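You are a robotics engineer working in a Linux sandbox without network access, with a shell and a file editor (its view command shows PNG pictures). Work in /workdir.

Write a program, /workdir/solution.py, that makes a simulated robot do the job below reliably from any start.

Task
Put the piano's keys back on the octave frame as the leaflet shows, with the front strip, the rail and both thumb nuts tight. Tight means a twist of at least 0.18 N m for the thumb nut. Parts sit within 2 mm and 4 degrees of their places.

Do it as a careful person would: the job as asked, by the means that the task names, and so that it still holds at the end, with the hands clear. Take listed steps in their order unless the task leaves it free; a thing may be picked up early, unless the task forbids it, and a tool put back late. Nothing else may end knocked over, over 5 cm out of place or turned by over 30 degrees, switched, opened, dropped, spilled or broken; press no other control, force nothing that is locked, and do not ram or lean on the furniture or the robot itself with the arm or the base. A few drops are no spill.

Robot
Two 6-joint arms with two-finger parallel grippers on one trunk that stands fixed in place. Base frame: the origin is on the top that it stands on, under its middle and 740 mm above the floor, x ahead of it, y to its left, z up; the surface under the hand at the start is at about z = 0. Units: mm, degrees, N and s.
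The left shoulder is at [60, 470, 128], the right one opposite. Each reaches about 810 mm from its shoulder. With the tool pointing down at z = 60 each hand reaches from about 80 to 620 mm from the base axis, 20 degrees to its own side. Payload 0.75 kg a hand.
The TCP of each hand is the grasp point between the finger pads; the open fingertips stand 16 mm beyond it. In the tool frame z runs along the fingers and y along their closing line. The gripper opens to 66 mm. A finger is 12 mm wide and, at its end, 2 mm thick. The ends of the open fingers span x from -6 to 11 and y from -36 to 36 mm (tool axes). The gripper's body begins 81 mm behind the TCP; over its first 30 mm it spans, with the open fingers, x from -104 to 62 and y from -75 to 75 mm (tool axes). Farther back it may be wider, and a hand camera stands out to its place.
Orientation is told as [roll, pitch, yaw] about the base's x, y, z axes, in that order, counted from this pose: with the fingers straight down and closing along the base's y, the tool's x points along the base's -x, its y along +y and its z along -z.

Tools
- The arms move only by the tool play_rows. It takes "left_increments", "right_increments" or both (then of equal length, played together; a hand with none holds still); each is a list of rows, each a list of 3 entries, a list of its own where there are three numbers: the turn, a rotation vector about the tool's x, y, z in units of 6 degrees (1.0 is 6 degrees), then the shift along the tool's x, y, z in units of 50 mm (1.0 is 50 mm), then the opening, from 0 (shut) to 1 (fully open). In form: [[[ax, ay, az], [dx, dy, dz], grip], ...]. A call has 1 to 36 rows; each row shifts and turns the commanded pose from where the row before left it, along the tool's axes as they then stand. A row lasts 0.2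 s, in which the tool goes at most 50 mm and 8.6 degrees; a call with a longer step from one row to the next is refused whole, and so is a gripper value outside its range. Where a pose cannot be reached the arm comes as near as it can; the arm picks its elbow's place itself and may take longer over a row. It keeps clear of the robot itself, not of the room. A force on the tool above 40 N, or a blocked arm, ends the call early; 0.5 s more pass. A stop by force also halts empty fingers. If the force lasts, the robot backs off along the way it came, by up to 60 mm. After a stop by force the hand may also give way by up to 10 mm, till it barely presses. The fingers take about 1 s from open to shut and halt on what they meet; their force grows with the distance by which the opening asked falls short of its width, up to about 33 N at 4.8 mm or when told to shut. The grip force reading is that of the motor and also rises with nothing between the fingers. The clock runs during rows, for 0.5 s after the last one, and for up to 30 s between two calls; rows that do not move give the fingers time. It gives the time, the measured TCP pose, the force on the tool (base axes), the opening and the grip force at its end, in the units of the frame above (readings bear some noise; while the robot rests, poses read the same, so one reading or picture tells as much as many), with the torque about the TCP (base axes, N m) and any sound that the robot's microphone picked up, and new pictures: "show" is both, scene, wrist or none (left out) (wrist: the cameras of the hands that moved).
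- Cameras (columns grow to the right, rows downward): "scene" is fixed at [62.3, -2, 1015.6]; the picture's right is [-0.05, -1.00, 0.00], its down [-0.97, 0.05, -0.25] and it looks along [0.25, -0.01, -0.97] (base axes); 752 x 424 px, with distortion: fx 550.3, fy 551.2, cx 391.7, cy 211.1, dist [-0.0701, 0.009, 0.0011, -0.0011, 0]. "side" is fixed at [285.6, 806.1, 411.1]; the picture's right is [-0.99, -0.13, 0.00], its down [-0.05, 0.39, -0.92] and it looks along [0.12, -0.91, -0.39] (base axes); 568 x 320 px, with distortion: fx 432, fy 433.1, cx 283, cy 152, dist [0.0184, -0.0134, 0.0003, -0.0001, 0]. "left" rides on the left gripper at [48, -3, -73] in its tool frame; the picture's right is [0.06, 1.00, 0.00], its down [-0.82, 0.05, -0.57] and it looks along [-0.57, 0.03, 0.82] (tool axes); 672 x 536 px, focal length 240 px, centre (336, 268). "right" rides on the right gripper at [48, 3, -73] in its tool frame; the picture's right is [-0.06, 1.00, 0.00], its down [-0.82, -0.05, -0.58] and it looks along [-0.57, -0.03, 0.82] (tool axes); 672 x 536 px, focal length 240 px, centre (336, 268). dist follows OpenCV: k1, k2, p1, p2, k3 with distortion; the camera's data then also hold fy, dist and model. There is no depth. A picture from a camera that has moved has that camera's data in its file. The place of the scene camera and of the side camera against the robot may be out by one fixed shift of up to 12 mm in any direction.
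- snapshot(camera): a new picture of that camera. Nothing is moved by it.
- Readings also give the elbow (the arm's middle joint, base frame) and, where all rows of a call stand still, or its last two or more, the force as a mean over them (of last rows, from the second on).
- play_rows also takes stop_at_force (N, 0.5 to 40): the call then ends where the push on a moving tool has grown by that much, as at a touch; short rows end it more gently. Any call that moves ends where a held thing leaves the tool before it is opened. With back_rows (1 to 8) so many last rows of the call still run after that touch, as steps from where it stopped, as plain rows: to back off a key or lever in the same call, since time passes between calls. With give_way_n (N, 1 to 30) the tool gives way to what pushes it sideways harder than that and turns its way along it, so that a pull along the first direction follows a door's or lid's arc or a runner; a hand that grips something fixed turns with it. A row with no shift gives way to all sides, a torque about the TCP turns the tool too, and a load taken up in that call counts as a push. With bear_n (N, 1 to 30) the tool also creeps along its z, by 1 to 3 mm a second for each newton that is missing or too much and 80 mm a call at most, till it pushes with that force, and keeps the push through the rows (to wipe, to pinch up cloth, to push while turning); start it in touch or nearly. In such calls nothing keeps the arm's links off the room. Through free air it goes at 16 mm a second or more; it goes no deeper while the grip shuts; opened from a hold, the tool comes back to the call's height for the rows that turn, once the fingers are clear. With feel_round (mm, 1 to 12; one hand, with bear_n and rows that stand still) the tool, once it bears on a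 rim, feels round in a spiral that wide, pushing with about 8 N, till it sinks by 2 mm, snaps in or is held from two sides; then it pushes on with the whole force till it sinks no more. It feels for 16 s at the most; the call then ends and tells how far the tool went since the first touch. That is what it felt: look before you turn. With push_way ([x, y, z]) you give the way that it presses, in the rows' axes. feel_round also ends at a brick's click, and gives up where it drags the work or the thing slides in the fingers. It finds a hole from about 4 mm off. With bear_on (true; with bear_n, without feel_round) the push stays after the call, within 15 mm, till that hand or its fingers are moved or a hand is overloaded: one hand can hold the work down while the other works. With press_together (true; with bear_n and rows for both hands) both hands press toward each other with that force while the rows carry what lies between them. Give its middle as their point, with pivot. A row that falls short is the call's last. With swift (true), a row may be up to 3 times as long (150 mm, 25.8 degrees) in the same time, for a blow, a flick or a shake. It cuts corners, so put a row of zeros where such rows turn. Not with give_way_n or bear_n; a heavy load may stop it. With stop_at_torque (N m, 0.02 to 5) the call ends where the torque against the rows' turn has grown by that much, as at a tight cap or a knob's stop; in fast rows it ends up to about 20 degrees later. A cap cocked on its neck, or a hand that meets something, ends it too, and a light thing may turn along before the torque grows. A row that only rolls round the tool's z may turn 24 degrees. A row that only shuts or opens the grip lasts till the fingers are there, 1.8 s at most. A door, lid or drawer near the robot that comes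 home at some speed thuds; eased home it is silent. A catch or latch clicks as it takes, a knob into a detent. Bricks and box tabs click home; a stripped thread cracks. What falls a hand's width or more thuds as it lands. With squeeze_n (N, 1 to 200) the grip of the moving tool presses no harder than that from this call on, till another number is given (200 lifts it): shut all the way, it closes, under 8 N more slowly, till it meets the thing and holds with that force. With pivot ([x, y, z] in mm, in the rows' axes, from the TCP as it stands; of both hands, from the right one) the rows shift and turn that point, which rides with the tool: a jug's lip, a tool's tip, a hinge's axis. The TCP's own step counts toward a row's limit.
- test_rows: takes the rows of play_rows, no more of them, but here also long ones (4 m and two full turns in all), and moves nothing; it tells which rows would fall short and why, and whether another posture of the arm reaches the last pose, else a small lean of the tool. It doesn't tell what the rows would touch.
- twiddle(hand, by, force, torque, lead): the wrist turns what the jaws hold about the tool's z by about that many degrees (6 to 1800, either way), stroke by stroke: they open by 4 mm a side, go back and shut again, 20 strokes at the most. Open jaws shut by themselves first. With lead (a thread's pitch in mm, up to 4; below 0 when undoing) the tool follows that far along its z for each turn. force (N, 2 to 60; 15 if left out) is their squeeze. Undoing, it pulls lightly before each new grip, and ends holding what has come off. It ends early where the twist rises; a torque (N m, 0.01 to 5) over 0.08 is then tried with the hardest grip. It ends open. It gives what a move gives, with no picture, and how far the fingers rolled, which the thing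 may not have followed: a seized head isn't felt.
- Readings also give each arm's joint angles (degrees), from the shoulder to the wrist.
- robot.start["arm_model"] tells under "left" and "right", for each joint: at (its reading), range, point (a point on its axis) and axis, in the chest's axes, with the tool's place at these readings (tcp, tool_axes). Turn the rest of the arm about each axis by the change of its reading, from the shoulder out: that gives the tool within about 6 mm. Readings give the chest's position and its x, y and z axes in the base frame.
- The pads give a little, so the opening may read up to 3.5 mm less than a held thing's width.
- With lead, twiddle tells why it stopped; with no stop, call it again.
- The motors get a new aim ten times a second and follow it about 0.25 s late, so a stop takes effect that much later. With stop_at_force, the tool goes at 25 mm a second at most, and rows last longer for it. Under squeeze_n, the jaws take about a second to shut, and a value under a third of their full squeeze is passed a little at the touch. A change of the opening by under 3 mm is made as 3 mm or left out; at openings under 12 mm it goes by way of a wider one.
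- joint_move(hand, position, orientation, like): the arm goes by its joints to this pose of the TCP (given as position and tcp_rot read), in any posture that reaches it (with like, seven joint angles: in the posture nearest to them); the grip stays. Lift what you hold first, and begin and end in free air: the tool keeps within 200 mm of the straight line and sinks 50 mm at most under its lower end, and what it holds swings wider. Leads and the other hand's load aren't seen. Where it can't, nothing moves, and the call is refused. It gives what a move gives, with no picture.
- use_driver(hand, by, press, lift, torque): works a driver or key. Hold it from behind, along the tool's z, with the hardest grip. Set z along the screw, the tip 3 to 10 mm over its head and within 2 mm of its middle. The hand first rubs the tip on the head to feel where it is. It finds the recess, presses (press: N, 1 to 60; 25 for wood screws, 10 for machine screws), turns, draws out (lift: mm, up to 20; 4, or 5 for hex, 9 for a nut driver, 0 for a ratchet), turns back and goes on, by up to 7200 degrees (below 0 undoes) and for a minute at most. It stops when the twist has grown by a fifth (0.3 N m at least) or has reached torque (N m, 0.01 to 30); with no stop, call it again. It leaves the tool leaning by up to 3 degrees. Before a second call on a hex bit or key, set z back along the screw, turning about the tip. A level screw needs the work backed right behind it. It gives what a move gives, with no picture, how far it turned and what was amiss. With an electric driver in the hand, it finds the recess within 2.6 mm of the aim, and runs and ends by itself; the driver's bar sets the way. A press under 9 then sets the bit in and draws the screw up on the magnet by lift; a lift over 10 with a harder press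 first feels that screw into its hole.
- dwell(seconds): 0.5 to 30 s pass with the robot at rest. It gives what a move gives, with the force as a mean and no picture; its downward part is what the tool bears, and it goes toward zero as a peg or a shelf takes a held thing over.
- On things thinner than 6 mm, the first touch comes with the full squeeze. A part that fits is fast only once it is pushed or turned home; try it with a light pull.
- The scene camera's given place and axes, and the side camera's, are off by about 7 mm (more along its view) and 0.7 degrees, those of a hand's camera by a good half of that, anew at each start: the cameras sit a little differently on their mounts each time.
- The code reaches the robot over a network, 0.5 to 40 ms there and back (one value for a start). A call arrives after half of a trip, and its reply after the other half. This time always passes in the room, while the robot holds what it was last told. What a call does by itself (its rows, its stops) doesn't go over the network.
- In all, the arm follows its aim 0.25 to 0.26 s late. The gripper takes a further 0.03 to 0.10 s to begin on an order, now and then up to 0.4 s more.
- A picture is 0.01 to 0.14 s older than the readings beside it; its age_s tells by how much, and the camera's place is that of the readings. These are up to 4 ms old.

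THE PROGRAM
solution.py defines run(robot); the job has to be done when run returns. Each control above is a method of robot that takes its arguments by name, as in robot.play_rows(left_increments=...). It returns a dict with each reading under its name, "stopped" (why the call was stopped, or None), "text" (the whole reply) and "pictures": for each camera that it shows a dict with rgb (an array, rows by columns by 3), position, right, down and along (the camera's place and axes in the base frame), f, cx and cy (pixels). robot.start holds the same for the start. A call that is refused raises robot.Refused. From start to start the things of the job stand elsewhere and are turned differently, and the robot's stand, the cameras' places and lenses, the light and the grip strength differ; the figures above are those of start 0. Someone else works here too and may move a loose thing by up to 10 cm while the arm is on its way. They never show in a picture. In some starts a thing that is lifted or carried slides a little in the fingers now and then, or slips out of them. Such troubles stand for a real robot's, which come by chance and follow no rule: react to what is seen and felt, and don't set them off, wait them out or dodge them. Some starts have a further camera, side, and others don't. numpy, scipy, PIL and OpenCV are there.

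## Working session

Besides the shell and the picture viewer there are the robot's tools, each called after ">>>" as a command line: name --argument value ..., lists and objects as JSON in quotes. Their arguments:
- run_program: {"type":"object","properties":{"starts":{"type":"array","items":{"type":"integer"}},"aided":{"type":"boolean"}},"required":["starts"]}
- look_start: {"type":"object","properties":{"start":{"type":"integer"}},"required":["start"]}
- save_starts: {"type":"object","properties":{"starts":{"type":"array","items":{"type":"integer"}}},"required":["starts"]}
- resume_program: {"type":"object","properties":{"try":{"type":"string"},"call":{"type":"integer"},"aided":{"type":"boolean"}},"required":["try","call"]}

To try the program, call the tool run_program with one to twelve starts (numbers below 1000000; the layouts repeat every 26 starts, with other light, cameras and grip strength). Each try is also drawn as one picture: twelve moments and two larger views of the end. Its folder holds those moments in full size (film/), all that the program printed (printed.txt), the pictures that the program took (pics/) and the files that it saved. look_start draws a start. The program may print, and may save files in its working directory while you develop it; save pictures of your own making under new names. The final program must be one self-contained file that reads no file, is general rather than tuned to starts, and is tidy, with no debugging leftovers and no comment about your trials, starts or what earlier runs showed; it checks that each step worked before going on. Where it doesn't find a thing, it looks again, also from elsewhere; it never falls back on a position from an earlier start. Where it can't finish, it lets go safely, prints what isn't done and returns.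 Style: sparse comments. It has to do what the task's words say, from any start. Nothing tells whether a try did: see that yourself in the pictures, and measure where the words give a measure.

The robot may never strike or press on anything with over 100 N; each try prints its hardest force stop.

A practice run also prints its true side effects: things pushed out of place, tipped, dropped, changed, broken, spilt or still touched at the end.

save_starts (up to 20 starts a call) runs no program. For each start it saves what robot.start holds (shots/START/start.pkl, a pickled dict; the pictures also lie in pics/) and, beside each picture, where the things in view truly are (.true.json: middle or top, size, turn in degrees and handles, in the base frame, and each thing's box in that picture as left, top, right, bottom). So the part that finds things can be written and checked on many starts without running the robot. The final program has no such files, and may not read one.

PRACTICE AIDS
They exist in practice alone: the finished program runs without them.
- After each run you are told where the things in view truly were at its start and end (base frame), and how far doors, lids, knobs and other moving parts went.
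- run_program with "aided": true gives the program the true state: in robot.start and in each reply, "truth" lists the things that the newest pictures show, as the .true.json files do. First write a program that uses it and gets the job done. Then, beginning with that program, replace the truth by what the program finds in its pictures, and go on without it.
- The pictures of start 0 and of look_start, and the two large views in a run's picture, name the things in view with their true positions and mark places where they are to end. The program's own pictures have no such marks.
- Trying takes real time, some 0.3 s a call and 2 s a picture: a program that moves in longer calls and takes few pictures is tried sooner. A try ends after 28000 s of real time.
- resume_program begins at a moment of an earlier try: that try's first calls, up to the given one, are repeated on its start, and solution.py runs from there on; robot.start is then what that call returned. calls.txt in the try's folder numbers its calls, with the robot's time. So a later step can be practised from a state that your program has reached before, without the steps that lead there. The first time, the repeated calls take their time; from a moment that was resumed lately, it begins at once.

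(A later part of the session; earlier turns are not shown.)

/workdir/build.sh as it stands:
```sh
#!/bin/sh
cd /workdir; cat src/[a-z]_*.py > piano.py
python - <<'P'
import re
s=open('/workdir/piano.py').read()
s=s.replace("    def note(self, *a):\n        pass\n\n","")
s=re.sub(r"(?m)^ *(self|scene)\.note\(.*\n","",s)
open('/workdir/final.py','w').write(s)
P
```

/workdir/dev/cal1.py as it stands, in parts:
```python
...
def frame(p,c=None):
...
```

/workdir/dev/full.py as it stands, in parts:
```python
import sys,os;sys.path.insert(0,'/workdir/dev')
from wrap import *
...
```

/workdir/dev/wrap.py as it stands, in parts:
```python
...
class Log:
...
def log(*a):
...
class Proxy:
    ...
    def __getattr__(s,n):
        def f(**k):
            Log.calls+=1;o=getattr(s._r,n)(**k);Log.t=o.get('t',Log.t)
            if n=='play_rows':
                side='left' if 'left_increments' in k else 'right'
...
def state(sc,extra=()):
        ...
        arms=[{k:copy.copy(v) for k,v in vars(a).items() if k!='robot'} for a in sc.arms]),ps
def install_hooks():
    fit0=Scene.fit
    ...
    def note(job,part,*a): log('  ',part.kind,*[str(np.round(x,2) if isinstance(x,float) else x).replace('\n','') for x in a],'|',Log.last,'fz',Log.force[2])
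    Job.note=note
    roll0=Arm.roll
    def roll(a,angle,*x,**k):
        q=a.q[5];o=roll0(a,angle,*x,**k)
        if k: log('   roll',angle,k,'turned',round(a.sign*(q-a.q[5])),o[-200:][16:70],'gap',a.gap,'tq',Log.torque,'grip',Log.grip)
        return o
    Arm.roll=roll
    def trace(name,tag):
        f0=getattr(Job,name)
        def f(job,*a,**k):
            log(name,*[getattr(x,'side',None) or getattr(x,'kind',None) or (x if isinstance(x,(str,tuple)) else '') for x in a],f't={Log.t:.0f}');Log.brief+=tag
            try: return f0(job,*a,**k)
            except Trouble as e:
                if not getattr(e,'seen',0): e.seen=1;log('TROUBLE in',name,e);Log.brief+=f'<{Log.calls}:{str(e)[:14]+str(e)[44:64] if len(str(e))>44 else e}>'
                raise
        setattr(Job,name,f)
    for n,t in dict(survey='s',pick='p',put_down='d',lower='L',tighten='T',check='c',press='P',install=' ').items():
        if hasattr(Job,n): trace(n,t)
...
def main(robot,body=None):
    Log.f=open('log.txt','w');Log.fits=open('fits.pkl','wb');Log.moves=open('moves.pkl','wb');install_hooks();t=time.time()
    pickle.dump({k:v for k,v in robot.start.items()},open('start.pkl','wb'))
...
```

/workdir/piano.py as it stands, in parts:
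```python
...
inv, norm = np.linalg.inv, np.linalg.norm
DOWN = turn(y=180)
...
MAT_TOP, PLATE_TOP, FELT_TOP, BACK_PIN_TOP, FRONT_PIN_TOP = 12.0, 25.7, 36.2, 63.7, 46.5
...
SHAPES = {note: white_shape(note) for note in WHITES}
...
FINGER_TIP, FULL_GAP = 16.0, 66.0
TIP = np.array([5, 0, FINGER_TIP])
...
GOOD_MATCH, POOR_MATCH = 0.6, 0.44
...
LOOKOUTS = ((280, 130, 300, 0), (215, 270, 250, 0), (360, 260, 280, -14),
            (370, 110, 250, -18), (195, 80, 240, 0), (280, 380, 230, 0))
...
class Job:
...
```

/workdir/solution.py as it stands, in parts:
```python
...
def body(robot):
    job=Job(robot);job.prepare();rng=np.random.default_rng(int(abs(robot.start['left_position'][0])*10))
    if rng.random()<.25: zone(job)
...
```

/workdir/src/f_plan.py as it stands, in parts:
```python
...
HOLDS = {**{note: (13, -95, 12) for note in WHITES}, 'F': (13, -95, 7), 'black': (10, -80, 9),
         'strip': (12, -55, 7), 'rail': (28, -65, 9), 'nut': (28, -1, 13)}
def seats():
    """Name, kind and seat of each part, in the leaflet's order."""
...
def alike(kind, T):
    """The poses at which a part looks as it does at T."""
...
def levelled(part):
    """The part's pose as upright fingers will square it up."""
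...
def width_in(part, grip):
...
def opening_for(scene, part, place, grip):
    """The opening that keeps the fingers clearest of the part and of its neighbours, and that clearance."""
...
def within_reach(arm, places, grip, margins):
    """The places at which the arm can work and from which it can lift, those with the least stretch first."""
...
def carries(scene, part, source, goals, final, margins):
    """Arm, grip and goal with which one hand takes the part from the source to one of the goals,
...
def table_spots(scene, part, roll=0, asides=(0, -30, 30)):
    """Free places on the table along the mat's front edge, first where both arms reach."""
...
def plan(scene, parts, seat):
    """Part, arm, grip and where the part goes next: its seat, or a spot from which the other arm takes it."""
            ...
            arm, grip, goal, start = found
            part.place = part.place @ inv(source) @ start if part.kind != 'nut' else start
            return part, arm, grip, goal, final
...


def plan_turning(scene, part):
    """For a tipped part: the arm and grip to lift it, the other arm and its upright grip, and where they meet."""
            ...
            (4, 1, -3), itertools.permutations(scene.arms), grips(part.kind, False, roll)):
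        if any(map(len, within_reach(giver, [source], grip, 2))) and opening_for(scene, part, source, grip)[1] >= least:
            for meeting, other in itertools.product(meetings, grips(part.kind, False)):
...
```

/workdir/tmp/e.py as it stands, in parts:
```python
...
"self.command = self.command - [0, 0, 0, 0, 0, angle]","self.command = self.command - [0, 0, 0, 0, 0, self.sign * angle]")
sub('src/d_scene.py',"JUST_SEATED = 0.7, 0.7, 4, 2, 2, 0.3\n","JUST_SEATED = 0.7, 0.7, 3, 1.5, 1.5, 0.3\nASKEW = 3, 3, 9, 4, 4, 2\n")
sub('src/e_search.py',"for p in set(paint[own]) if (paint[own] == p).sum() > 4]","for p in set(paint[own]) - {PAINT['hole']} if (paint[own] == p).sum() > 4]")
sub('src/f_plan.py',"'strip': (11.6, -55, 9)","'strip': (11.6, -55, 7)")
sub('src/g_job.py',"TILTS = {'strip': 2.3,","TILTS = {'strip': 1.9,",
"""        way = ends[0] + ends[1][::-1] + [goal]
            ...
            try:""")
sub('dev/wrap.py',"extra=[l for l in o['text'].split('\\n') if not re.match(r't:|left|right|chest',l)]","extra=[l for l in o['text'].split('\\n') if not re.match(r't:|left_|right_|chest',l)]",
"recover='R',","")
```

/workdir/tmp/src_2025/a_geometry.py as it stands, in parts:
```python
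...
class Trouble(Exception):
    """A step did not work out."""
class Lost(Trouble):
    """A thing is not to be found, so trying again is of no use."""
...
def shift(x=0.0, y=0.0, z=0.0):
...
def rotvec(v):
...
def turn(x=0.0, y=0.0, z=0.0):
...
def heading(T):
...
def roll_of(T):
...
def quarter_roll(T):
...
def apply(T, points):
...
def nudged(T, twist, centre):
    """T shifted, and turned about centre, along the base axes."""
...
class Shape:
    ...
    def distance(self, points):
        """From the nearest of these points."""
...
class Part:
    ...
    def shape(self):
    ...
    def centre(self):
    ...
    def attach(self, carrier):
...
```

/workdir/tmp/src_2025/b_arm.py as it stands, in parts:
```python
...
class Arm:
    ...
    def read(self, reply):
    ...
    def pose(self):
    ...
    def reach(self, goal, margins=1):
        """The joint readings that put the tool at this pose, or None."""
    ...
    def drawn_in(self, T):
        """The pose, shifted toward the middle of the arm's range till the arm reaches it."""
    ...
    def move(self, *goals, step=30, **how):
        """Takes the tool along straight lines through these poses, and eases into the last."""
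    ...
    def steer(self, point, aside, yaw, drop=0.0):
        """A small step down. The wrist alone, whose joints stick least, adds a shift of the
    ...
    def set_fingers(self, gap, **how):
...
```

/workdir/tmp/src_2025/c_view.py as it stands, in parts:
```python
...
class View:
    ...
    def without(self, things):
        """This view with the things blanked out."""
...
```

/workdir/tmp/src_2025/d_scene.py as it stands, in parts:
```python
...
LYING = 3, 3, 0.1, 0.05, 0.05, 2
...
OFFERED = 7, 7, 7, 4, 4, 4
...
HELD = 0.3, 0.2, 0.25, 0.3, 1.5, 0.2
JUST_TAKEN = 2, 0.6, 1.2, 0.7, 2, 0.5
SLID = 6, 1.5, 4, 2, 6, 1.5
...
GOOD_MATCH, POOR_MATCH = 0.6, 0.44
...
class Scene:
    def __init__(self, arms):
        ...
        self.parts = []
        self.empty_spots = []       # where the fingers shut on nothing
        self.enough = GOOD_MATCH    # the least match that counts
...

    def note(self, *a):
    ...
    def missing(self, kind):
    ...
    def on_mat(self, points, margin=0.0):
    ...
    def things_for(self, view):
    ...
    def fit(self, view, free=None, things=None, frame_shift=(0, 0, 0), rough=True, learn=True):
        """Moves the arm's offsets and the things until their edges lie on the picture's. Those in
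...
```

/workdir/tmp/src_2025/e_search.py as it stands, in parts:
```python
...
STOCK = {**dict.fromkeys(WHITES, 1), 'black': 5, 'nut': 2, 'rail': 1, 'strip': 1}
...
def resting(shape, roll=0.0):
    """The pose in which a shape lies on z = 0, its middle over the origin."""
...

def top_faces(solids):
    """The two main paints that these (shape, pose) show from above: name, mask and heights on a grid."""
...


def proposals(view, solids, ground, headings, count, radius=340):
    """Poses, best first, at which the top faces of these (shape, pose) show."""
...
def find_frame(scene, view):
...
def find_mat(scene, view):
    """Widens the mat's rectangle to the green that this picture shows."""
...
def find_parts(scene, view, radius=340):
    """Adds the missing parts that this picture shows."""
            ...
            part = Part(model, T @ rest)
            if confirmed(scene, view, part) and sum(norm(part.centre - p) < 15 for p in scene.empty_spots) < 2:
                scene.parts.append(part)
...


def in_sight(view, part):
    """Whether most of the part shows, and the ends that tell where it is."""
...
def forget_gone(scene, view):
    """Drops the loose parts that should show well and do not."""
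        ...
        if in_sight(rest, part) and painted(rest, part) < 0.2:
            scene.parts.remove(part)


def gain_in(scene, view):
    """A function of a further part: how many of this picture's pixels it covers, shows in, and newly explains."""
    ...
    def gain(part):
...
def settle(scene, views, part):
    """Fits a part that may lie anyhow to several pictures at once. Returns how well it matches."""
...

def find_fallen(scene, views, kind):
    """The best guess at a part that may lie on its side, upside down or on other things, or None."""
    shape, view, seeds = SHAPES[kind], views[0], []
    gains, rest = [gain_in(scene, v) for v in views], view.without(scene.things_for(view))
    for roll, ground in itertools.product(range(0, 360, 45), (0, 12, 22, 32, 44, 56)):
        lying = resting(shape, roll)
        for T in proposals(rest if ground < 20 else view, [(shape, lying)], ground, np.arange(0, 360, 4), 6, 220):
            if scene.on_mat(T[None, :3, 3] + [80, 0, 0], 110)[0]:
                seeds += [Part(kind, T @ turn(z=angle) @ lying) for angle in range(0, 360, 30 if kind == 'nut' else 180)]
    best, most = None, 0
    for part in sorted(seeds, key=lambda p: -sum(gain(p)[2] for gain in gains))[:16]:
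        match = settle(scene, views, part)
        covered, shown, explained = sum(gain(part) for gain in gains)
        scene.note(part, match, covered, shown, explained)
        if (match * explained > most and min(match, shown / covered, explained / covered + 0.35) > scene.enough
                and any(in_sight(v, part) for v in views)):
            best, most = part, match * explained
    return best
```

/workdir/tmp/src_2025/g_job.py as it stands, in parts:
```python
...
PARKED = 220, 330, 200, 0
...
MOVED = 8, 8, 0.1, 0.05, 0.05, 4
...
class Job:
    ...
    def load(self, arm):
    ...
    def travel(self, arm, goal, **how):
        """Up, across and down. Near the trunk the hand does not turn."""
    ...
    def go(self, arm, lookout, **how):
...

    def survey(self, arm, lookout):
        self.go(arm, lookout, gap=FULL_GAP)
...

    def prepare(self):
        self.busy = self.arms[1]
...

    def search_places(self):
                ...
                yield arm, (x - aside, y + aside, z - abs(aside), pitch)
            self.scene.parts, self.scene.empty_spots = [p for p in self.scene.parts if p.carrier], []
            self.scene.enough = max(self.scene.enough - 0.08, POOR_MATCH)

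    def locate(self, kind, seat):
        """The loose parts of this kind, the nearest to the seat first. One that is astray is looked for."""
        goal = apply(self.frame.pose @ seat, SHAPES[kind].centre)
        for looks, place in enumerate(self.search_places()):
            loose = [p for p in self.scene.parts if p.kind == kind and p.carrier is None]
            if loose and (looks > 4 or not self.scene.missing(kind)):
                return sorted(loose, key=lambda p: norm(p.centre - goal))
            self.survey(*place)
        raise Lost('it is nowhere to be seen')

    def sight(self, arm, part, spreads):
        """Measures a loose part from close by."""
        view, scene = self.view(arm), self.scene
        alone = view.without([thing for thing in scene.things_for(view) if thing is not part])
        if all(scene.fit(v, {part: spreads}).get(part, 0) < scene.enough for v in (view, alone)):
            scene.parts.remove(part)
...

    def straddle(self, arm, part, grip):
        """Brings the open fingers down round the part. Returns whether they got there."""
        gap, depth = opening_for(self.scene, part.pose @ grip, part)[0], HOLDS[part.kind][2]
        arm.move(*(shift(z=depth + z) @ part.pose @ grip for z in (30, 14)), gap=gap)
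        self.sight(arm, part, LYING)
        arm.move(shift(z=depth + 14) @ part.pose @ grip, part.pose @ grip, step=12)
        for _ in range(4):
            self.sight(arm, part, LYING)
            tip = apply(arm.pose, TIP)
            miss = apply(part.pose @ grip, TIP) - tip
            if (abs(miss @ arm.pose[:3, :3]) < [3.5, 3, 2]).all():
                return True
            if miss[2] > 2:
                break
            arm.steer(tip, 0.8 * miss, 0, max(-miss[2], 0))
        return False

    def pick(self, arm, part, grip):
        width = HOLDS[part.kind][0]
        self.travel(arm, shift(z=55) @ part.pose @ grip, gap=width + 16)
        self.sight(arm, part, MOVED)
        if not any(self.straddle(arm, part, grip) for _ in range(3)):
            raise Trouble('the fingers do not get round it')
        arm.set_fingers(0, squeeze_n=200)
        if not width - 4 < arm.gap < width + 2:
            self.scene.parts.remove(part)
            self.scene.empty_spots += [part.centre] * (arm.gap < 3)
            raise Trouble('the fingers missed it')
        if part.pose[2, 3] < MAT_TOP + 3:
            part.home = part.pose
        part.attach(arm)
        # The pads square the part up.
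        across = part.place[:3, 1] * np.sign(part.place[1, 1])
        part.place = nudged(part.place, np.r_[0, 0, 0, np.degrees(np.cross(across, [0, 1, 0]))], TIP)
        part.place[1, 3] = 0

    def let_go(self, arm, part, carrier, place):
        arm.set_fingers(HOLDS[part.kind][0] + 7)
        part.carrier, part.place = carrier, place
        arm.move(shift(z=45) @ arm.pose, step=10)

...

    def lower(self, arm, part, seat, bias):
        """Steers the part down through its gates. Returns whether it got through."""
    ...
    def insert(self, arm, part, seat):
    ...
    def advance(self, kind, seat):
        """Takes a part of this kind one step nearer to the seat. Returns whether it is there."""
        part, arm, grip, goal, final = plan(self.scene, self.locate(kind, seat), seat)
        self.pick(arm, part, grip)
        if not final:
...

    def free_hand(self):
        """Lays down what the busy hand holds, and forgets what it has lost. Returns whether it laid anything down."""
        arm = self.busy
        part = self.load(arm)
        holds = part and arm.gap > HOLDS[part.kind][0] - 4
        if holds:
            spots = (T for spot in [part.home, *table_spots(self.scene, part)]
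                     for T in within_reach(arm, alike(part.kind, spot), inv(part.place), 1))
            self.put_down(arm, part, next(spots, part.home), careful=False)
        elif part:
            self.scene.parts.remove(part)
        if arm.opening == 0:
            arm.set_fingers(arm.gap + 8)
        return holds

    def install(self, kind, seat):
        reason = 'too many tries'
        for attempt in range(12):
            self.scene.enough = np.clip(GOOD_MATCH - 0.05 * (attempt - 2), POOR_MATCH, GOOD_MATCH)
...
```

```bash
cd /workdir; python - <<'P'
def sub(f,a,b,n=1):
    s=open(f).read();assert s.count(a)>=1,(f,a);open(f,'w').write(s.replace(a,b,n))
f='src/f_plan.py'
sub(f," if part.kind != 'nut' else start","")
sub(f,"any(map(len, within_reach(giver, [source], grip, 2)))","list(within_reach(giver, [source], grip, 2))")
f='src/g_job.py'
s=open(f).read()
i=s.index("    def survey(");j=s.index("    def prepare(")
s=s[:i]+'''    def look(self, arm, lookout):
        """A view from there, or None if it cannot be tied to the frame."""
        self.go(arm, lookout, gap=FULL_GAP)
        view, scene = self.view(arm), self.scene
        match = scene.mat and scene.fit(view)
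        if match and match.get(self.frame, 1) > scene.enough or find_frame(scene, view):
            find_mat(scene, view)
            forget_gone(scene, view)
            return view
        return None

    def survey(self, arm, lookout):
        view = self.look(arm, lookout)
        if view:
            find_parts(self.scene, view)
        return view

    def examine(self, guess):
        """Looks from three sides at what seems a fallen part, to learn how it lies."""
        x, y, _ = guess.centre
        arm, height, views = self.arms[int(y < 0)], 90 + 0.55 * np.ptp(guess.shape.points[:, 0]), {}
        for ahead, aside in (40, -70), (-40, 70), (0, 0):
            view = self.look(arm, (max(x - 46 + ahead, 170), abs(y) + aside, height, 0))
            if view:
                views[view] = inv(self.frame.pose) @ view.T
        for view, camera in views.items():
            view.T = self.frame.pose @ camera
        part = views and find_fallen(self.scene, [*views][::-1], guess.kind)
        if part:
            self.scene.parts.append(part)

'''+s[j:]
i=s.index("    def locate(");j=s.index("    def sight(")
s=s[:i]+'''    def locate(self, kind, seat):
        """The loose parts of this kind, the nearest to the seat first. One that is astray is looked for."""
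        scene, goal = self.scene, apply(self.frame.pose @ seat, SHAPES[kind].centre)
        for looks, place in enumerate(self.search_places()):
            loose = [p for p in scene.parts if p.kind == kind and p.carrier is None]
            if loose and (looks > 4 or not scene.missing(kind)):
                return sorted(loose, key=lambda p: (lies_flat(p), norm(p.centre - goal)))
            with contextlib.suppress(Trouble):
                view = self.survey(*place)
                guess = view and STOCK[kind] > sum(p.kind == kind for p in scene.parts) and find_fallen(scene, [view], kind)
                if guess:
                    self.examine(guess)
        raise Lost('it is nowhere to be seen')

'''+s[j:]
i=s.index("    def straddle(");j=s.index("    def lower(")
s=s[:i]+'''    def straddle(self, arm, part, grip):
        """Brings the open fingers down round the part. Returns whether they got there."""
        gap, depth = opening_for(self.scene, part, levelled(part), grip)[0], HOLDS[part.kind][2]
        arm.move(*(shift(z=depth + z) @ levelled(part) @ grip for z in (30, 14)), gap=gap)
        self.sight(arm, part, LYING)
        arm.move(*(shift(z=z) @ levelled(part) @ grip for z in (depth + 14, 0)), step=12)
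        for _ in range(4):
            self.sight(arm, part, LYING)
            tip = apply(arm.pose, TIP)
            miss = apply(levelled(part) @ grip, TIP) - tip
            if (abs(miss @ arm.pose[:3, :3]) < [3.5, 3, 2]).all():
                return True
            if miss[2] > 2:
                break
            arm.steer(tip, 0.8 * miss, 0, max(-miss[2], 0))
        return False

    def grasp(self, arm, part, grip):
        """Shuts the fingers, which square the part up. Returns whether they hold it."""
        arm.set_fingers(0, squeeze_n=200)
        if not -4 < arm.gap - width_in(part, grip) < 3:
            return False
        part.attach(arm)
        across = part.place[:3, :3] @ np.round(grip[:3, 1])
        part.place = nudged(part.place, np.r_[0, 0, 0, np.degrees(np.cross(across, [0, 1, 0]))], TIP)
        part.place[1, 3] -= apply(part.place, [0, 0, part.shape.centre[2]])[1]
        return True

    def pick(self, arm, part, grip):
        self.travel(arm, shift(z=55) @ levelled(part) @ grip, gap=width_in(part, grip) + 16)
        self.sight(arm, part, MOVED)
        if not any(self.straddle(arm, part, grip) for _ in range(3)):
            raise Trouble('the fingers do not get round it')
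        if lies_flat(part):
            part.home = part.pose
        if not self.grasp(arm, part, grip):
            self.scene.parts.remove(part)
            self.scene.false_finds.append(part.centre)
            raise Trouble('the fingers missed it')

    def let_go(self, arm, part, carrier, place):
        arm.set_fingers(width_in(part, inv(part.place)) + 7)
        part.carrier, part.place = carrier, place
        arm.move(shift(z=45) @ arm.pose, step=10)

    def put_down(self, arm, part, spot, anyway=False):
        self.travel(arm, shift(z=30) @ spot @ inv(part.place))
        for spreads, height in (JUST_TAKEN, 8), (HELD, -0.5):
            with contextlib.suppress(*[Trouble] * anyway):
                self.watch(arm, part, spreads, with_frame=False)
            arm.move(shift(z=height) @ spot @ inv(part.place), step=6, touching=height < 0)
        self.let_go(arm, part, None, shift(*(part.pose - spot)[:2, 3]) @ spot)

    def take_over(self, arm, part, grip):
        """Closes in on the part that the other hand holds out. Returns whether this hand holds it too."""
        self.travel(arm, part.pose @ grip @ shift(z=-90), gap=width_in(part, grip) + 24)
        for back, spreads in (45, OFFERED), (20, OFFERED), (0, SLID), (0, JUST_TAKEN):
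            part.attach(arm)
            match = self.scene.fit(self.view(arm), {part: spreads}).get(part, 0)
            self.note(part, 'offered', round(match, 2), apply(grip, TIP) - apply(inv(part.place), TIP))
            part.attach(None)
            if match < POOR_MATCH and back < 45:
                return False
            arm.move(part.pose @ grip @ shift(z=-back), step=12)
        return self.grasp(arm, part, grip)

    def turn_upright(self, part):
        """One hand lifts a tipped part and holds it out, and the other takes it from its top."""
        giver, grip, taker, other, meeting = plan_turning(self.scene, part)
        self.pick(giver, part, grip)
        self.travel(giver, meeting @ inv(part.place))
        self.watch(giver, part, JUST_TAKEN, with_frame=False)
        place, self.busy, taken = part.place, taker, False
        with contextlib.suppress(Trouble):
            taken = self.take_over(taker, part, other)
        holder, empty = (taker, giver) if taken else (giver, taker)
        if not taken:
            part.carrier, part.place = giver, place
        self.busy = empty
        empty.set_fingers(44)
        empty.move(empty.drawn_in(empty.pose @ shift(z=-90)))
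        self.go(empty, PARKED)
        self.busy = holder

'''+s[j:]
open(f,'w').write(s)
sub(f,'''            scene.parts.remove(part)
            find_parts(scene, view, 170)
''','''            scene.parts.remove(part)
            scene.false_finds.append(part.centre)
            find_parts(scene, view, 170)
''')
sub(f,'''        part, arm, grip, goal, final = plan(self.scene, self.locate(kind, seat), seat)
''','''        parts = self.locate(kind, seat)
        if quarter_roll(parts[0].pose):
            self.turn_upright(parts[0])
            return False
        part, arm, grip, goal, final = plan(self.scene, [p for p in parts if not quarter_roll(p.pose)], seat)
''')
s=open(f).read()
i=s.index("    def free_hand(");j=s.index("    def install(")
s=s[:i]+'''    def free_hand(self):
        """Lays down what the busy hand holds, and forgets what it has lost. Returns whether it laid anything down."""
        arm = self.busy
        part = self.load(arm)
        holds = part and arm.gap > width_in(part, inv(part.place)) - 4
        if holds:
            roll = quarter_roll(DOWN @ part.place)
            spots = [part.home] * (part.home is not None and not roll)
            spots += table_spots(self.scene, part, roll, (0, -30, 30, -100, 100, -170, 170))
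            reached = (T for spot in spots for T in within_reach(arm, alike(part.kind, spot), inv(part.place), 1))
            self.put_down(arm, part, next(reached, spots[0]), anyway=True)
        elif part:
            self.scene.parts.remove(part)
        if arm.opening == 0:
            arm.set_fingers(arm.gap + 8)
        return holds

'''+s[j:]
s=s.replace("self.scene.empty_spots","self.scene.false_finds")
open(f,'w').write(s)
sub('src/d_scene.py',"self.empty_spots = []       # where the fingers shut on nothing","self.false_finds = []       # where a part was not as it seemed")
sub('src/e_search.py',"scene.empty_spots","scene.false_finds")
sub('src/e_search.py','''def top_faces(''','''def lies_flat(part):
    return part.pose[2, 2] > 0.995 and part.pose[2, 3] < MAT_TOP + 5


def top_faces(''')
P
./build.sh; python -c "import piano"; grep -n "empty_spots" dev/*.py src/*.py
```

```text
(no output)
```

```bash
cd /workdir; python - <<'P'
def sub(f,a,b,n=1):
    s=open(f).read();assert s.count(a)>=1,(f,a);open(f,'w').write(s.replace(a,b,n))
f='src/e_search.py'
s=open(f).read();i=s.index("def find_fallen(")
s=s[:i]+'''def find_fallen(scene, views, kind):
    """The best guess at a part that may lie on its side, upside down or on other things, or None."""
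    shape, view, seeds = SHAPES[kind], views[0], []
    gains, rest = [gain_in(scene, v) for v in views], view.without(scene.things_for(view))
    rolls = range(-45, 91, 45) if kind == 'strip' else range(0, 360, 45)
    turns = range(0, 360, 30 if kind == 'nut' else 180)
    for roll, ground in itertools.product(rolls, (0, 12, 22, 32, 44, 56)):
        lying = resting(shape, roll)
        for T in proposals(rest if ground < 20 else view, [(shape, lying)], ground, np.arange(0, 360, 4), 6, 220):
            if scene.on_mat(T[None, :3, 3] + [80, 0, 0], 110)[0]:
                seeds += [Part(kind, T @ turn(z=angle) @ lying) for angle in turns]
    best, most = None, 0
    for part in sorted(seeds, key=lambda p: -sum(gain(p)[2] for gain in gains))[:16]:
        match = settle(scene, views, part)
        covered, shown, explained = sum(gain(part) for gain in gains) + [1, 0, 0]
        scene.note(part, match, covered, shown, explained)
        if (match * explained > most and min(match, shown / covered, explained / covered + 0.35) > scene.enough
                and any(in_sight(v, part) for v in views)):
            best, most = part, match * explained
    return best


'''
open(f,'w').write(s)
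f='dev/wrap.py'
sub(f,"Log.calls+=1;o=getattr(s._r,n)(**k);Log.t=o.get('t',Log.t)","Log.calls+=1;o=getattr(s._r,n)(**k);Log.t=o.get('t',Log.t)\n            if o.get('truth'): Log.truth=o['truth'];pickle.dump((Log.calls,o['truth']),Log.truths);Log.truths.flush()")
sub(f,"Log.moves=open('moves.pkl','wb');","Log.moves=open('moves.pkl','wb');Log.truths=open('truth.pkl','wb');")
sub(f,"    Job.note=note\n","""    Job.note=note
    ff0=piano.find_fallen
    def ff(sc,views,kind):
        C=[];t=time.time();sc.note=lambda p,m,c,s,e: C.append((m*e,m,c,s,e,p));o=ff0(sc,views,kind)
        pickle.dump((state(sc)[0],kind,[(v.call,v.arm.side,v.T) for v in views],sc.enough),open(f'fallen_{Log.calls}_{len(views)}.pkl','wb'))
        log('FALLEN',kind,len(views),'->',o and describe(o),f'{time.time()-t:.0f}s')
        for _,m,c,s,e,p in sorted(C,key=lambda c:-c[0])[:3]: log(f'      m{m:.2f} sh{s/c:.2f} ex{e/c:.2f} n{c:.0f}',describe(p))
        return o
    piano.find_fallen=ff
    v0=Job.view
    def view(job,arm):
        v=v0(job,arm);v.call=Log.calls;return v
    Job.view=view
""")
sub(f,"def install_hooks():","""def describe(p):
    return f'{p.kind} {p.centre} roll {roll_of(p.pose):.0f} pitch {-np.degrees(np.arcsin(p.pose[2,0])):.0f} yaw {heading(p.pose):.0f}'
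def install_hooks():""")
sub(f,"press='P',","examine='E',turn_upright='U',take_over='O',")
sub(f,"else '') for x in a]","else '') for x in a]")
P
cat > dev/tip1.py <<'P'
import sys,os;sys.path.insert(0,'/workdir/dev')
from wrap import *
NAME=dict(zip('CDEFGAB',['red','orange','yellow','green','blue','purple','pink']),black='black',strip='strip',rail='rail',nut='nut')
def true(kind,c):
    T=Log.truth;T=T['things'] if isinstance(T,dict) else T
    t=[t for t in T if NAME[kind] in t['name']]
    return min(t,key=lambda t:norm(np.array(t['centre'])-c)) if t else None
def show(t): return t and {k:v for k,v in t.items() if k in('centre','yaw','tilt','size')}
def body(robot):
    job=Job(robot);job.prepare();rng=np.random.default_rng(int(abs(robot.start['left_position'][0])*10));sc=job.scene
    S=seats();order=[i for i in rng.permutation(len(S)) if S[i][1]!='nut'][:5];t0=time.time()
    for i in order:
        name,kind,seat=S[i];sc.enough=GOOD_MATCH
        loose=[p for p in sc.parts if p.kind==kind and p.carrier is None and lies_flat(p) and p.pose[2,3]>5]
        if not loose or time.time()-t0>600: continue
        Log.brief+=f'|{kind}'
        try:
            part,arm,grip,goal,final=plan(sc,[loose[rng.integers(len(loose))]],seat);P=part.pose
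            job.pick(arm,part,grip);c=part.centre;T=arm.pose;tip=apply(T,TIP);how=None
            for _ in range(20):
                a=rng.choice([-1,1])*rng.choice([48,48,48,75]);h=(28 if abs(a)<50 else 75)+rng.uniform(0,15)
                U=pose(tip+[0,0,h],rotvec(P[:3,0]*a))@pose(-tip)@T
                if arm.reach(U,2) is not None and arm.reach(shift(z=50)@U,2) is not None and apply(U,[0,0,-90])[1]*arm.sign>-50: how=a;break
            arm.move(shift(z=h+40)@T)
            if how: arm.move(shift(z=40)@U,U)
            arm.set_fingers(50);sc.parts.remove(part);arm.move(arm.drawn_in(shift(z=60)@arm.pose))
            log('DROP',kind,how,c)
            for attempt in range(4):
                try:
                    job.free_hand();parts=job.locate(kind,seat);p=min(parts,key=lambda p:(lies_flat(p),norm(p.centre-c)))
                    log('LOCATED',describe(p),'truth',show(true(kind,p.centre)))
                    if lies_flat(p): break
                    if quarter_roll(p.pose): job.turn_upright(p)
                    else:
                        p,arm,grip,goal,final=plan(sc,[p],seat);job.pick(arm,p,grip)
                    job.free_hand();job.survey(job.busy,LOOKOUTS[4]);t=true(kind,p.centre);log('RESULT',describe(p),show(t));Log.brief+=f'={t and round(t.get("tilt",0))}'
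                except Lost: Log.brief+='LOST';break
                except Trouble as e: log('FAILED',kind,e)
            # put it back where it came from, to keep the table spots free
            p=next((p for p in sc.parts if p.kind==kind and lies_flat(p) and p.pose[2,3]<5),None)
            if p and all(q.shape.distance(apply(inv(q.pose)@P,p.shape.points[::9]))>5 for q in sc.parts if q is not p):
                f=carries(sc,p,p.pose,alike(kind,P),False,1.4)
                if f: p.place=f[3];job.pick(f[0],p,f[1]);job.put_down(f[0],p,f[2])
        except Trouble as e:
            log('FAILED',kind,e)
            try: job.free_hand()
            except Trouble: pass
    job.go(job.busy,PARKED);Log.brief=re.sub(r'^s+','',Log.brief)
def short(self):
    yield from itertools.islice(sp0(self),5)
sp0=Job.search_places;Job.search_places=short
def run(robot): main(robot,body)
P
./build.sh; cp dev/full.py solution.py; export OMP_NUM_THREADS=1; time python dev/fake.py 0 330 side=40; grep -v " fit " tmp/fake_start0/log.txt | cut -c1-200 | head -80
```

```text
fault side 40
ssssss|C pLc|D pLc|E pLc|F pLc|G pdpLc|A pdpLc|B pdpLc|black pLc|black pLc|black pL (cut)
seated 9 calls 331
[3] survey left (280, 130, 300, 0) t=2
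[5] survey left (215, 270, 250, 0) t=4
[7] survey left (360, 260, 280, -14) t=6
[12] survey right (280, 130, 300, 0) t=11
[14] survey right (215, 270, 250, 0) t=13
[16] survey right (360, 260, 280, -14) t=15
[18] install C  t=17
[18] pick left C  t=17
[26] lower left C  (0, 0) t=25
[32]    C [36.31 36.67 36.64] [-0.42  0.14 -0.42 -0.34] [0.00 0.00 0.00] 0 | fr 0.96 C 1.00 hand [-95.01   0.04   7.75] [-0.03  0.01 -0.01] fz 0
[34]    C [25.63 25.75 25.74] [-0.18  0.15 -0.17  0.01] [-0.00  0.00  0.00] 0 | fr 0.98 C 1.00 hand [-95.01   0.03   7.76] [-0.04  0.01 -0.01] fz 0
[36]    C [21.68 21.70 21.70] [-0.06  0.01 -0.06 -0.03] [-0.00 -0.00  0.00] 0 | fr 0.99 C 1.00 hand [-95.01   0.03   7.76] [-0.04  0.00 -0.00] fz 0
[38]    C [17.69 17.69 17.69] [-0.06  0.05 -0.06  0.04] [0.00 0.00 0.00] 0 | fr 1.00 C 1.00 hand [-95.01   0.03   7.76] [-0.04  0.01 -0.00] fz 0
[40]    C [13.67 13.67 13.67] [-0.05  0.07 -0.05  0.03] [ 0.00  0.00 -0.00] 0 | fr 1.00 C 1.00 hand [-95.01   0.03   7.76] [-0.05  0.01 -0.00] fz 0
[42]    C [-0.01  0.16  0.15] [-0.00 -0.04 -0.00  0.20] [-0.00  0.00  0.00] 0 | fr 0.99 C 1.00 hand [-95.07  -0.02  15.99] [-0.15  0.06  0.09] fz 0
[45] check left C  t=44
[46]    C check 1.0 [[-0.04  0.18 -0.11] [-0.04  0.20  0.54] [-0.04  0.19  0.49]] | fr 0.95 C 1.00 fz 0
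[46] install D  t=45
[46] pick right D  t=45
[54] lower right D  (0, 0) t=53
[58]    D [36.90 36.15 36.21] [ 0.95  0.10  0.96 -0.73] [0.00 0.00 0.00] 0 | fr 0.96 D 1.00 hand [-95.80  -0.30   7.80] [-0.04  0.17  0.27] fz 0
[60]    D [29.23 29.03 29.05] [ 0.26 -0.02  0.26 -0.27] [-0.00 -0.00  0.00] 0 | fr 0.98 D 1.00 hand [-95.80  -0.30   7.80] [-0.06  0.17  0.27] fz 0
[62]    D [25.16 25.11 25.12] [ 0.07 -0.02  0.07 -0.10] [-0.00 -0.00  0.00] 0 | fr 0.99 D 1.00 hand [-95.80  -0.30   7.79] [-0.08  0.17  0.27] fz 0
[64]    D [21.14 21.13 21.13] [ 0.02 -0.03  0.02 -0.02] [-0.00  0.00 -0.00] 0 | fr 1.00 D 1.00 hand [-95.80  -0.31   7.79] [-0.09  0.17  0.27] fz 0
[66]    D [17.14 17.13 17.14] [ 0.01 -0.05  0.01 -0.02] [-0.00 -0.00  0.00] 0 | fr 1.00 D 1.00 hand [-95.80  -0.31   7.79] [-0.11  0.17  0.27] fz 0
[68]    D [8.30 8.31 8.31] [-0.04 -0.11 -0.04 -0.08] [ 0.00 -0.00  0.00] 0 | fr 1.00 D 1.00 hand [-95.80  -0.31   7.79] [-0.13  0.17  0.27] fz 0
[70]    D [4.36 4.24 4.25] [-0.03 -0.08 -0.03 -0.06] [ 0.00 -0.00  0.00] 0 | fr 1.00 D 1.00 hand [-95.80  -0.31   7.82] [-0.15  0.13  0.26] fz 0
[73] check right D  t=72
[74]    D check 1.0 [[ 0.01 -0.07  0.13] [ 0.01 -0.00  0.33] [ 0.01 -0.01  0.31]] | fr 0.96 D 1.00 fz 0
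[74] install E  t=73
[74] pick left E  t=73
[82] lower left E  (0, 0) t=81
[86]    E [36.46 36.49 36.49] [0.38 0.55 0.38 0.09] [0.00 0.00 0.00] 0 | fr 0.98 E 1.00 hand [-95.15  -0.51   7.77] [ 0.16 -0.04  0.34] fz 0
[88]    E [25.40 25.63 25.61] [0.04 0.32 0.05 0.18] [ 0.00  0.00 -0.00] 0 | fr 0.99 E 1.00 hand [-95.15  -0.51   7.77] [ 0.17 -0.05  0.34] fz 0
[90]    E [21.37 21.62 21.60] [0.01 0.12 0.01 0.06] [0.00 0.00 0.00] 0 | fr 0.99 E 1.00 hand [-95.16  -0.51   7.78] [ 0.17 -0.05  0.34] fz 0
[92]    E [17.37 17.62 17.60] [0.01 0.10 0.01 0.04] [0.00 0.00 0.00] 0 | fr 1.00 E 1.00 hand [-95.16  -0.51   7.78] [ 0.17 -0.05  0.34] fz 0
[94]    E [13.37 13.62 13.60] [-0.00  0.10 -0.00  0.02] [0.00 0.00 0.00] 0 | fr 1.00 E 1.00 hand [-95.15  -0.51   7.78] [ 0.18 -0.05  0.34] fz 0
[96]    E [8.06 8.34 8.32] [-0.01  0.09 -0.01  0.02] [0.00 0.00 0.00] 0 | fr 1.00 E 1.00 hand [-95.16  -0.51   7.78] [ 0.18 -0.04  0.34] fz 0
[98]    E [4.06 4.34 4.31] [-0.01  0.07 -0.01  0.01] [-0.00  0.00 -0.00] 0 | fr 1.00 E 1.00 hand [-95.15  -0.51   7.79] [ 0.18 -0.05  0.35] fz 0
[101] check left E  t=100
[102]    E check 1.0 [[-0.04 -0.02 -0.02] [-0.04 -0.07  0.01] [-0.04 -0.06  0.01]] | fr 0.97 E 1.00 fz 0
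[102] install F  t=101
[102] pick right F  t=101
[110] lower right F  (0, 0) t=109
[114]    F [36.81 36.19 36.24] [ 0.80  0.15  0.80 -0.65] [0.00 0.00 0.00] 8 | fr 0.98 F 1.00 hand [-95.67  -0.40  12.73] [0.07 0.17 0.37] fz 0
[116]    F [25.33 25.12 25.14] [ 0.19 -0.11  0.19 -0.32] [ 0.00 -0.00  0.00] 8 | fr 0.99 F 1.00 hand [-95.67  -0.40  12.73] [0.07 0.17 0.37] fz 0
[118]    F [21.27 21.16 21.17] [ 0.04 -0.01  0.04 -0.11] [ 0.00 -0.00 -0.00] 8 | fr 0.99 F 1.00 hand [-95.67  -0.40  12.73] [0.07 0.17 0.36] fz 0
[120]    F [17.27 17.16 17.17] [ 0.04 -0.02  0.04 -0.04] [ 0.00  0.00 -0.00] 8 | fr 1.00 F 1.00 hand [-95.67  -0.40  12.74] [0.07 0.16 0.36] fz 0
[122]    F [8.41 8.22 8.24] [-0.00 -0.08 -0.00 -0.09] [ 0.00  0.00 -0.00] 8 | fr 1.00 F 0.99 hand [-95.67  -0.39  12.78] [0.06 0.13 0.35] fz 0
[125] check right F  t=124
[126]    F check 1.0 [[ 0.00 -0.03  0.15] [ 0.00  0.04  0.10] [ 0.00  0.04  0.10]] | fr 0.98 F 1.00 fz 0
[126] install G  t=125
[126] pick left G  t=125
[135] put_down left G  t=134
[142] pick right G  t=141
[150] lower right G  (0, 0) t=149
[154]    G [36.51 36.50 36.50] [ 0.04  0.51  0.04 -0.19] [0.00 0.00 0.00] 0 | fr 0.99 G 1.00 hand [-94.67  -0.53   7.82] [0.19 0.09 0.44] fz 0
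[156]    G [25.51 25.53 25.53] [-0.06  0.06 -0.06 -0.20] [ 0.00 -0.00  0.00] 0 | fr 0.99 G 1.00 hand [-94.67  -0.53   7.82] [0.20 0.09 0.44] fz 0
[158]    G [21.53 21.51 21.51] [-0.03 -0.00 -0.03 -0.07] [ 0.00  0.00 -0.00] 0 | fr 0.99 G 1.00 hand [-94.67  -0.53   7.82] [0.20 0.09 0.44] fz 0
[160]    G [17.53 17.52 17.52] [-0.03 -0.03 -0.03 -0.04] [ 0.00 -0.00 -0.00] 0 | fr 1.00 G 1.00 hand [-94.67  -0.53   7.82] [0.21 0.09 0.44] fz 0
[162]    G [13.49 13.52 13.52] [-0.03  0.02 -0.03 -0.03] [ 0.00 -0.00  0.00] 0 | fr 1.00 G 1.00 hand [-94.67  -0.52   7.82] [0.22 0.09 0.44] fz 0
[164]    G [8.30 8.33 8.33] [-0.02 -0.06 -0.02 -0.01] [-0.00 -0.00  0.00] 0 | fr 1.00 G 1.00 hand [-94.67  -0.52   7.81] [0.22 0.10 0.44] fz 0
[166]    G [4.31 4.28 4.29] [-0.02 -0.05 -0.02 -0.03] [0.00 0.00 0.00] 0 | fr 1.00 G 1.00 hand [-94.67  -0.52   7.83] [0.23 0.08 0.44] fz 0
[169] check right G  t=168
[170]    G check 1.0 [[-0.02  0.00 -0.08] [-0.02  0.04 -0.03] [-0.02  0.03 -0.03]] | fr 0.98 G 1.00 fz 0
[170] install A  t=169
[170] pick left A  t=169
[179] put_down left A  t=178
[186] pick right A  t=185
[194] lower right A  (0, 0) t=193
[198]    A [36.54 36.53 36.53] [ 0.02  0.49  0.02 -0.16] [0.00 0.00 0.00] 0 | fr 0.98 A 1.00 hand [-94.62  -0.33   7.82] [0.14 0.07 0.32] fz 0
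[200]    A [25.54 25.53 25.53] [-0.08  0.02 -0.08 -0.15] [ 0.00 -0.00  0.00] 0 | fr 0.99 A 0.99 hand [-94.62  -0.33   7.82] [0.15 0.07 0.32] fz 0
[202]    A [21.53 21.48 21.48] [-0.01  0.02 -0.01 -0.05] [ 0.00 -0.00  0.00] 0 | fr 1.00 A 1.00 hand [-94.62  -0.32   7.82] [0.15 0.07 0.32] fz 0
[204]    A [17.52 17.48 17.48] [-0.03  0.02 -0.03 -0.02] [ 0.00 -0.00  0.00] 0 | fr 1.00 A 1.00 hand [-94.62  -0.32   7.81] [0.16 0.07 0.32] fz 0
[206]    A [13.53 13.47 13.48] [-0.02  0.00 -0.02 -0.02] [ 0.00 -0.00  0.00] 0 | fr 1.00 A 1.00 hand [-94.62  -0.32   7.81] [0.17 0.07 0.32] fz 0
[208]    A [8.34 8.31 8.31] [-0.02 -0.02 -0.02 -0.02] [-0.00  0.00  0.00] 0 | fr 1.00 A 1.00 hand [-94.62  -0.32   7.82] [0.17 0.08 0.32] fz 0
[210]    A [4.37 4.29 4.30] [-0.03 -0.03 -0.03 -0.01] [-0.00 -0.00  0.00] 0 | fr 1.00 A 1.00 hand [-94.62  -0.32   7.82] [0.18 0.06 0.32] fz 0
[213] check right A  t=212
[214]    A check 1.0 [[-0.02 -0.05  0.03] [-0.02 -0.07 -0.03] [-0.02 -0.07 -0.03]] | fr 0.99 A 1.00 fz 0
[214] install B  t=213
real	2m49.868s
user	2m29.470s
sys	0m20.622s
```

```bash
cd /workdir; cp dev/tip1.py solution.py
```

```text
(no output)
```

>>> run_program --starts '[0,1,3,9]' --aided true

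```text
start 0: the program ran to its end; ended at 505 s after 106 calls; force stops 0; side effects: none; picture: runs/031_start0/film.png
truly, at the start (base frame, mm): octave frame middle [302.0, -34.0, 48.0], turned -89.0 degrees; red-dot key middle [312.0, 281.0, 22.0], turned -89.0 degrees; black piano key middle [327.0, -292.0, 28.0], turned -89.0 degrees; orange-dot key middle [324.0, -194.0, 22.0], turned -89.0 degrees; black piano key middle [328.0, -334.0, 28.0], turned -89.0 degrees; yellow-dot key middle [315.0, 181.0, 22.0], turned -89.0 degrees; green-dot key middle [325.0, -244.0, 22.0], turned -89.0 degrees; black piano key middle [329.0, -376.0, 28.0], turned -89.0 degrees; blue-dot key middle [311.0, 331.0, 22.0], turned -89.0 degrees; black piano key middle [446.0, -275.0, 28.0], turned 1.0 degrees; purple-dot key middle [316.0, 131.0, 22.0], turned -89.0 degrees; black piano key middle [488.0, -274.0, 28.0], turned 1.0 degrees; pink-dot key middle [314.0, 231.0, 22.0], turned -89.0 degrees; front strip middle [464.0, 234.0, 25.0], turned -89.0 degrees; key rail middle [470.0, -30.0, 19.0], turned -89.0 degrees; thumb nut middle [188.0, 263.0, 21.0], turned -89.0 degrees
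truly, at the end (base frame, mm): octave frame middle [302.0, -34.0, 48.0], turned -89.0 degrees; red-dot key middle [312.0, 281.0, 22.0], turned -89.0 degrees; black piano key middle [329.0, -324.0, 18.0], turned 90.0 degrees; orange-dot key middle [324.0, -194.0, 22.0], turned -89.0 degrees; black piano key middle [329.0, -356.0, 18.0], turned -86.0 degrees; yellow-dot key middle [315.0, 181.0, 22.0], turned -89.0 degrees; green-dot key middle [325.0, -244.0, 22.0], turned -89.0 degrees; black piano key middle [325.0, -342.0, 30.0], turned 91.0 degrees; blue-dot key middle [311.0, 331.0, 22.0], turned -89.0 degrees; black piano key middle [446.0, -275.0, 28.0], turned 1.0 degrees; purple-dot key middle [316.0, 131.0, 22.0], turned -89.0 degrees; black piano key middle [504.0, -275.0, 28.0], turned 1.0 degrees; pink-dot key middle [314.0, 231.0, 22.0], turned -89.0 degrees; front strip middle [464.0, 234.0, 25.0], turned -89.0 degrees; key rail middle [470.0, -30.0, 19.0], turned -89.0 degrees; thumb nut middle [188.0, 263.0, 21.0], turned -89.0 degrees
|blackpsEssssLOST|blackpsssssLOST|blackpsEssssLOST calls 106 t 505 real 843

start 1: the program ran to its end; ended at 558 s after 199 calls; force stops 1, the hardest at 41 N; side effects: none; picture: runs/031_start1/film.png
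truly, at the start (base frame, mm): octave frame middle [302.0, -30.0, 48.0], turned -93.0 degrees; red-dot key middle [338.0, 284.0, 22.0], turned -93.0 degrees; black piano key middle [307.0, -288.0, 28.0], turned -93.0 degrees; orange-dot key middle [311.0, -190.0, 22.0], turned -93.0 degrees; black piano key middle [304.0, -330.0, 28.0], turned -93.0 degrees; yellow-dot key middle [332.0, 184.0, 22.0], turned -93.0 degrees; green-dot key middle [309.0, -240.0, 22.0], turned -93.0 degrees; black piano key middle [302.0, -372.0, 28.0], turned -93.0 degrees; blue-dot key middle [341.0, 334.0, 22.0], turned -93.0 degrees; black piano key middle [426.0, -281.0, 28.0], turned -3.0 degrees; purple-dot key middle [330.0, 134.0, 22.0], turned -93.0 degrees; black piano key middle [468.0, -283.0, 28.0], turned -3.0 degrees; pink-dot key middle [335.0, 234.0, 22.0], turned -93.0 degrees; front strip middle [485.0, 226.0, 25.0], turned -93.0 degrees; key rail middle [470.0, -39.0, 19.0], turned -93.0 degrees; thumb nut middle [212.0, 276.0, 21.0], turned -93.0 degrees
truly, at the end (base frame, mm): octave frame middle [302.0, -29.0, 48.0], turned -93.0 degrees; red-dot key middle [330.0, 260.0, 20.0], turned 177.0 degrees; black piano key middle [304.0, -273.0, 28.0], turned -92.0 degrees; orange-dot key middle [311.0, -190.0, 22.0], turned -93.0 degrees; black piano key middle [304.0, -330.0, 28.0], turned -93.0 degrees; yellow-dot key middle [332.0, 184.0, 22.0], turned -93.0 degrees; green-dot key middle [308.0, -240.0, 22.0], turned -93.0 degrees; black piano key middle [302.0, -372.0, 28.0], turned -93.0 degrees; blue-dot key middle [341.0, 334.0, 22.0], turned -93.0 degrees; black piano key middle [427.0, -280.0, 28.0], turned -3.0 degrees; purple-dot key middle [329.0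, 134.0, 22.0], turned -93.0 degrees; black piano key middle [514.0, -288.0, 6.0], turned 178.0 degrees; pink-dot key middle [175.0, -12.0, 36.0], turned -3.0 degrees; front strip middle [485.0, 226.0, 25.0], turned -93.0 degrees; key rail middle [470.0, -39.0, 19.0], turned -93.0 degrees; thumb nut middle [212.0, 276.0, 21.0], turned -93.0 degrees
|blackps|BpsEUp<60:the held part is not as expected>d<61:the left arm st hand): the held th>sssssELOST|CpsssssLOST|blackps|blackpsEUp<147:the right arm ht hand): the force >UpOds=0pd calls 199 t 558 real 895

start 3: the program ran to its end; ended at 545 s after 200 calls; force stops 0; side effects: none; picture: runs/031_start3/film.png
truly, at the start (base frame, mm): octave frame middle [311.0, 25.0, 48.0], turned -91.0 degrees; red-dot key middle [334.0, 339.0, 22.0], turned -91.0 degrees; black piano key middle [326.0, -233.0, 28.0], turned -91.0 degrees; orange-dot key middle [326.0, -135.0, 22.0], turned -91.0 degrees; black piano key middle [325.0, -275.0, 28.0], turned -91.0 degrees; yellow-dot key middle [332.0, 239.0, 22.0], turned -91.0 degrees; green-dot key middle [325.0, -185.0, 22.0], turned -91.0 degrees; black piano key middle [324.0, -317.0, 28.0], turned -91.0 degrees; blue-dot key middle [335.0, 389.0, 22.0], turned -91.0 degrees; black piano key middle [445.0, -221.0, 28.0], turned -1.0 degrees; purple-dot key middle [332.0, 189.0, 22.0], turned -91.0 degrees; black piano key middle [487.0, -222.0, 28.0], turned -1.0 degrees; pink-dot key middle [333.0, 289.0, 22.0], turned -91.0 degrees; front strip middle [483.0, 287.0, 25.0], turned -91.0 degrees; key rail middle [479.0, 22.0, 19.0], turned -91.0 degrees; thumb nut middle [198.0, 339.0, 21.0], turned -131.0 degrees
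truly, at the end (base frame, mm): octave frame middle [313.0, 20.0, 48.0], turned -90.0 degrees; red-dot key middle [334.0, 339.0, 22.0], turned -91.0 degrees; black piano key middle [326.0, -233.0, 28.0], turned -91.0 degrees; orange-dot key middle [326.0, -135.0, 22.0], turned -91.0 degrees; black piano key middle [325.0, -275.0, 28.0], turned -91.0 degrees; yellow-dot key middle [332.0, 239.0, 22.0], turned -91.0 degrees; green-dot key middle [325.0, -185.0, 22.0], turned -91.0 degrees; black piano key middle [324.0, -317.0, 28.0], turned -91.0 degrees; blue-dot key middle [159.0, 6.0, 10.0], turned 179.0 degrees; black piano key middle [443.0, -225.0, 28.0], turned -2.0 degrees; purple-dot key middle [332.0, 189.0, 22.0], turned -91.0 degrees; black piano key middle [487.0, -222.0, 28.0], turned -1.0 degrees; pink-dot key middle [333.0, 289.0, 22.0], turned -91.0 degrees; front strip middle [483.0, 287.0, 25.0], turned -91.0 degrees; key rail middle [479.0, 22.0, 19.0], turned -91.0 degrees; thumb nut middle [198.0, 339.0, 21.0], turned -131.0 degrees
|GpsEUpOds=180Up<67:it is not where it was>sEUpOds=180UpOds=180|blackpsEUpOds=0pd calls 200 t 545 real 854

start 9: the program ran to its end; ended at 597 s after 250 calls; force stops 0; side effects: none; picture: runs/031_start9/film.png
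truly, at the start (base frame, mm): octave frame middle [301.0, -18.0, 48.0], turned -93.0 degrees; red-dot key middle [332.0, 296.0, 22.0], turned -93.0 degrees; black piano key middle [308.0, -277.0, 28.0], turned -92.0 degrees; orange-dot key middle [312.0, -179.0, 22.0], turned -93.0 degrees; black piano key middle [306.0, -319.0, 28.0], turned -92.0 degrees; yellow-dot key middle [328.0, 196.0, 22.0], turned -93.0 degrees; green-dot key middle [309.0, -229.0, 22.0], turned -93.0 degrees; black piano key middle [305.0, -361.0, 28.0], turned -92.0 degrees; blue-dot key middle [334.0, 346.0, 22.0], turned -93.0 degrees; black piano key middle [428.0, -268.0, 28.0], turned -2.0 degrees; purple-dot key middle [326.0, 146.0, 22.0], turned -93.0 degrees; black piano key middle [470.0, -270.0, 28.0], turned -2.0 degrees; pink-dot key middle [330.0, 246.0, 22.0], turned -93.0 degrees; front strip middle [480.0, 239.0, 25.0], turned -93.0 degrees; key rail middle [468.0, -26.0, 19.0], turned -93.0 degrees; thumb nut middle [207.0, 286.0, 21.0], turned -93.0 degrees
truly, at the end (base frame, mm): octave frame middle [301.0, -18.0, 48.0], turned -93.0 degrees; red-dot key middle [332.0, 296.0, 22.0], turned -93.0 degrees; black piano key middle [304.0, -257.0, 28.0], turned -92.0 degrees; orange-dot key middle [312.0, -179.0, 22.0], turned -93.0 degrees; black piano key middle [306.0, -319.0, 28.0], turned -92.0 degrees; yellow-dot key middle [328.0, 196.0, 22.0], turned -93.0 degrees; green-dot key middle [309.0, -229.0, 22.0], turned -93.0 degrees; black piano key middle [305.0, -361.0, 28.0], turned -92.0 degrees; blue-dot key middle [330.0, 332.0, 22.0], turned -96.0 degrees; black piano key middle [427.0, -265.0, 28.0], turned -2.0 degrees; purple-dot key middle [327.0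, 144.0, 22.0], turned -92.0 degrees; black piano key middle [500.0, -271.0, 14.0], turned 177.0 degrees; pink-dot key middle [330.0, 249.0, 22.0], turned -93.0 degrees; front strip middle [480.0, 239.0, 25.0], turned -93.0 degrees; key rail middle [468.0, -26.0, 19.0], turned -93.0 degrees; thumb nut middle [207.0, 286.0, 21.0], turned -93.0 degrees
|Gps|ApsEUpOds=0pd|BpsEUpOds=0pd|blackps|blackpsEUpOds=0pd calls 250 t 597 real 904
```

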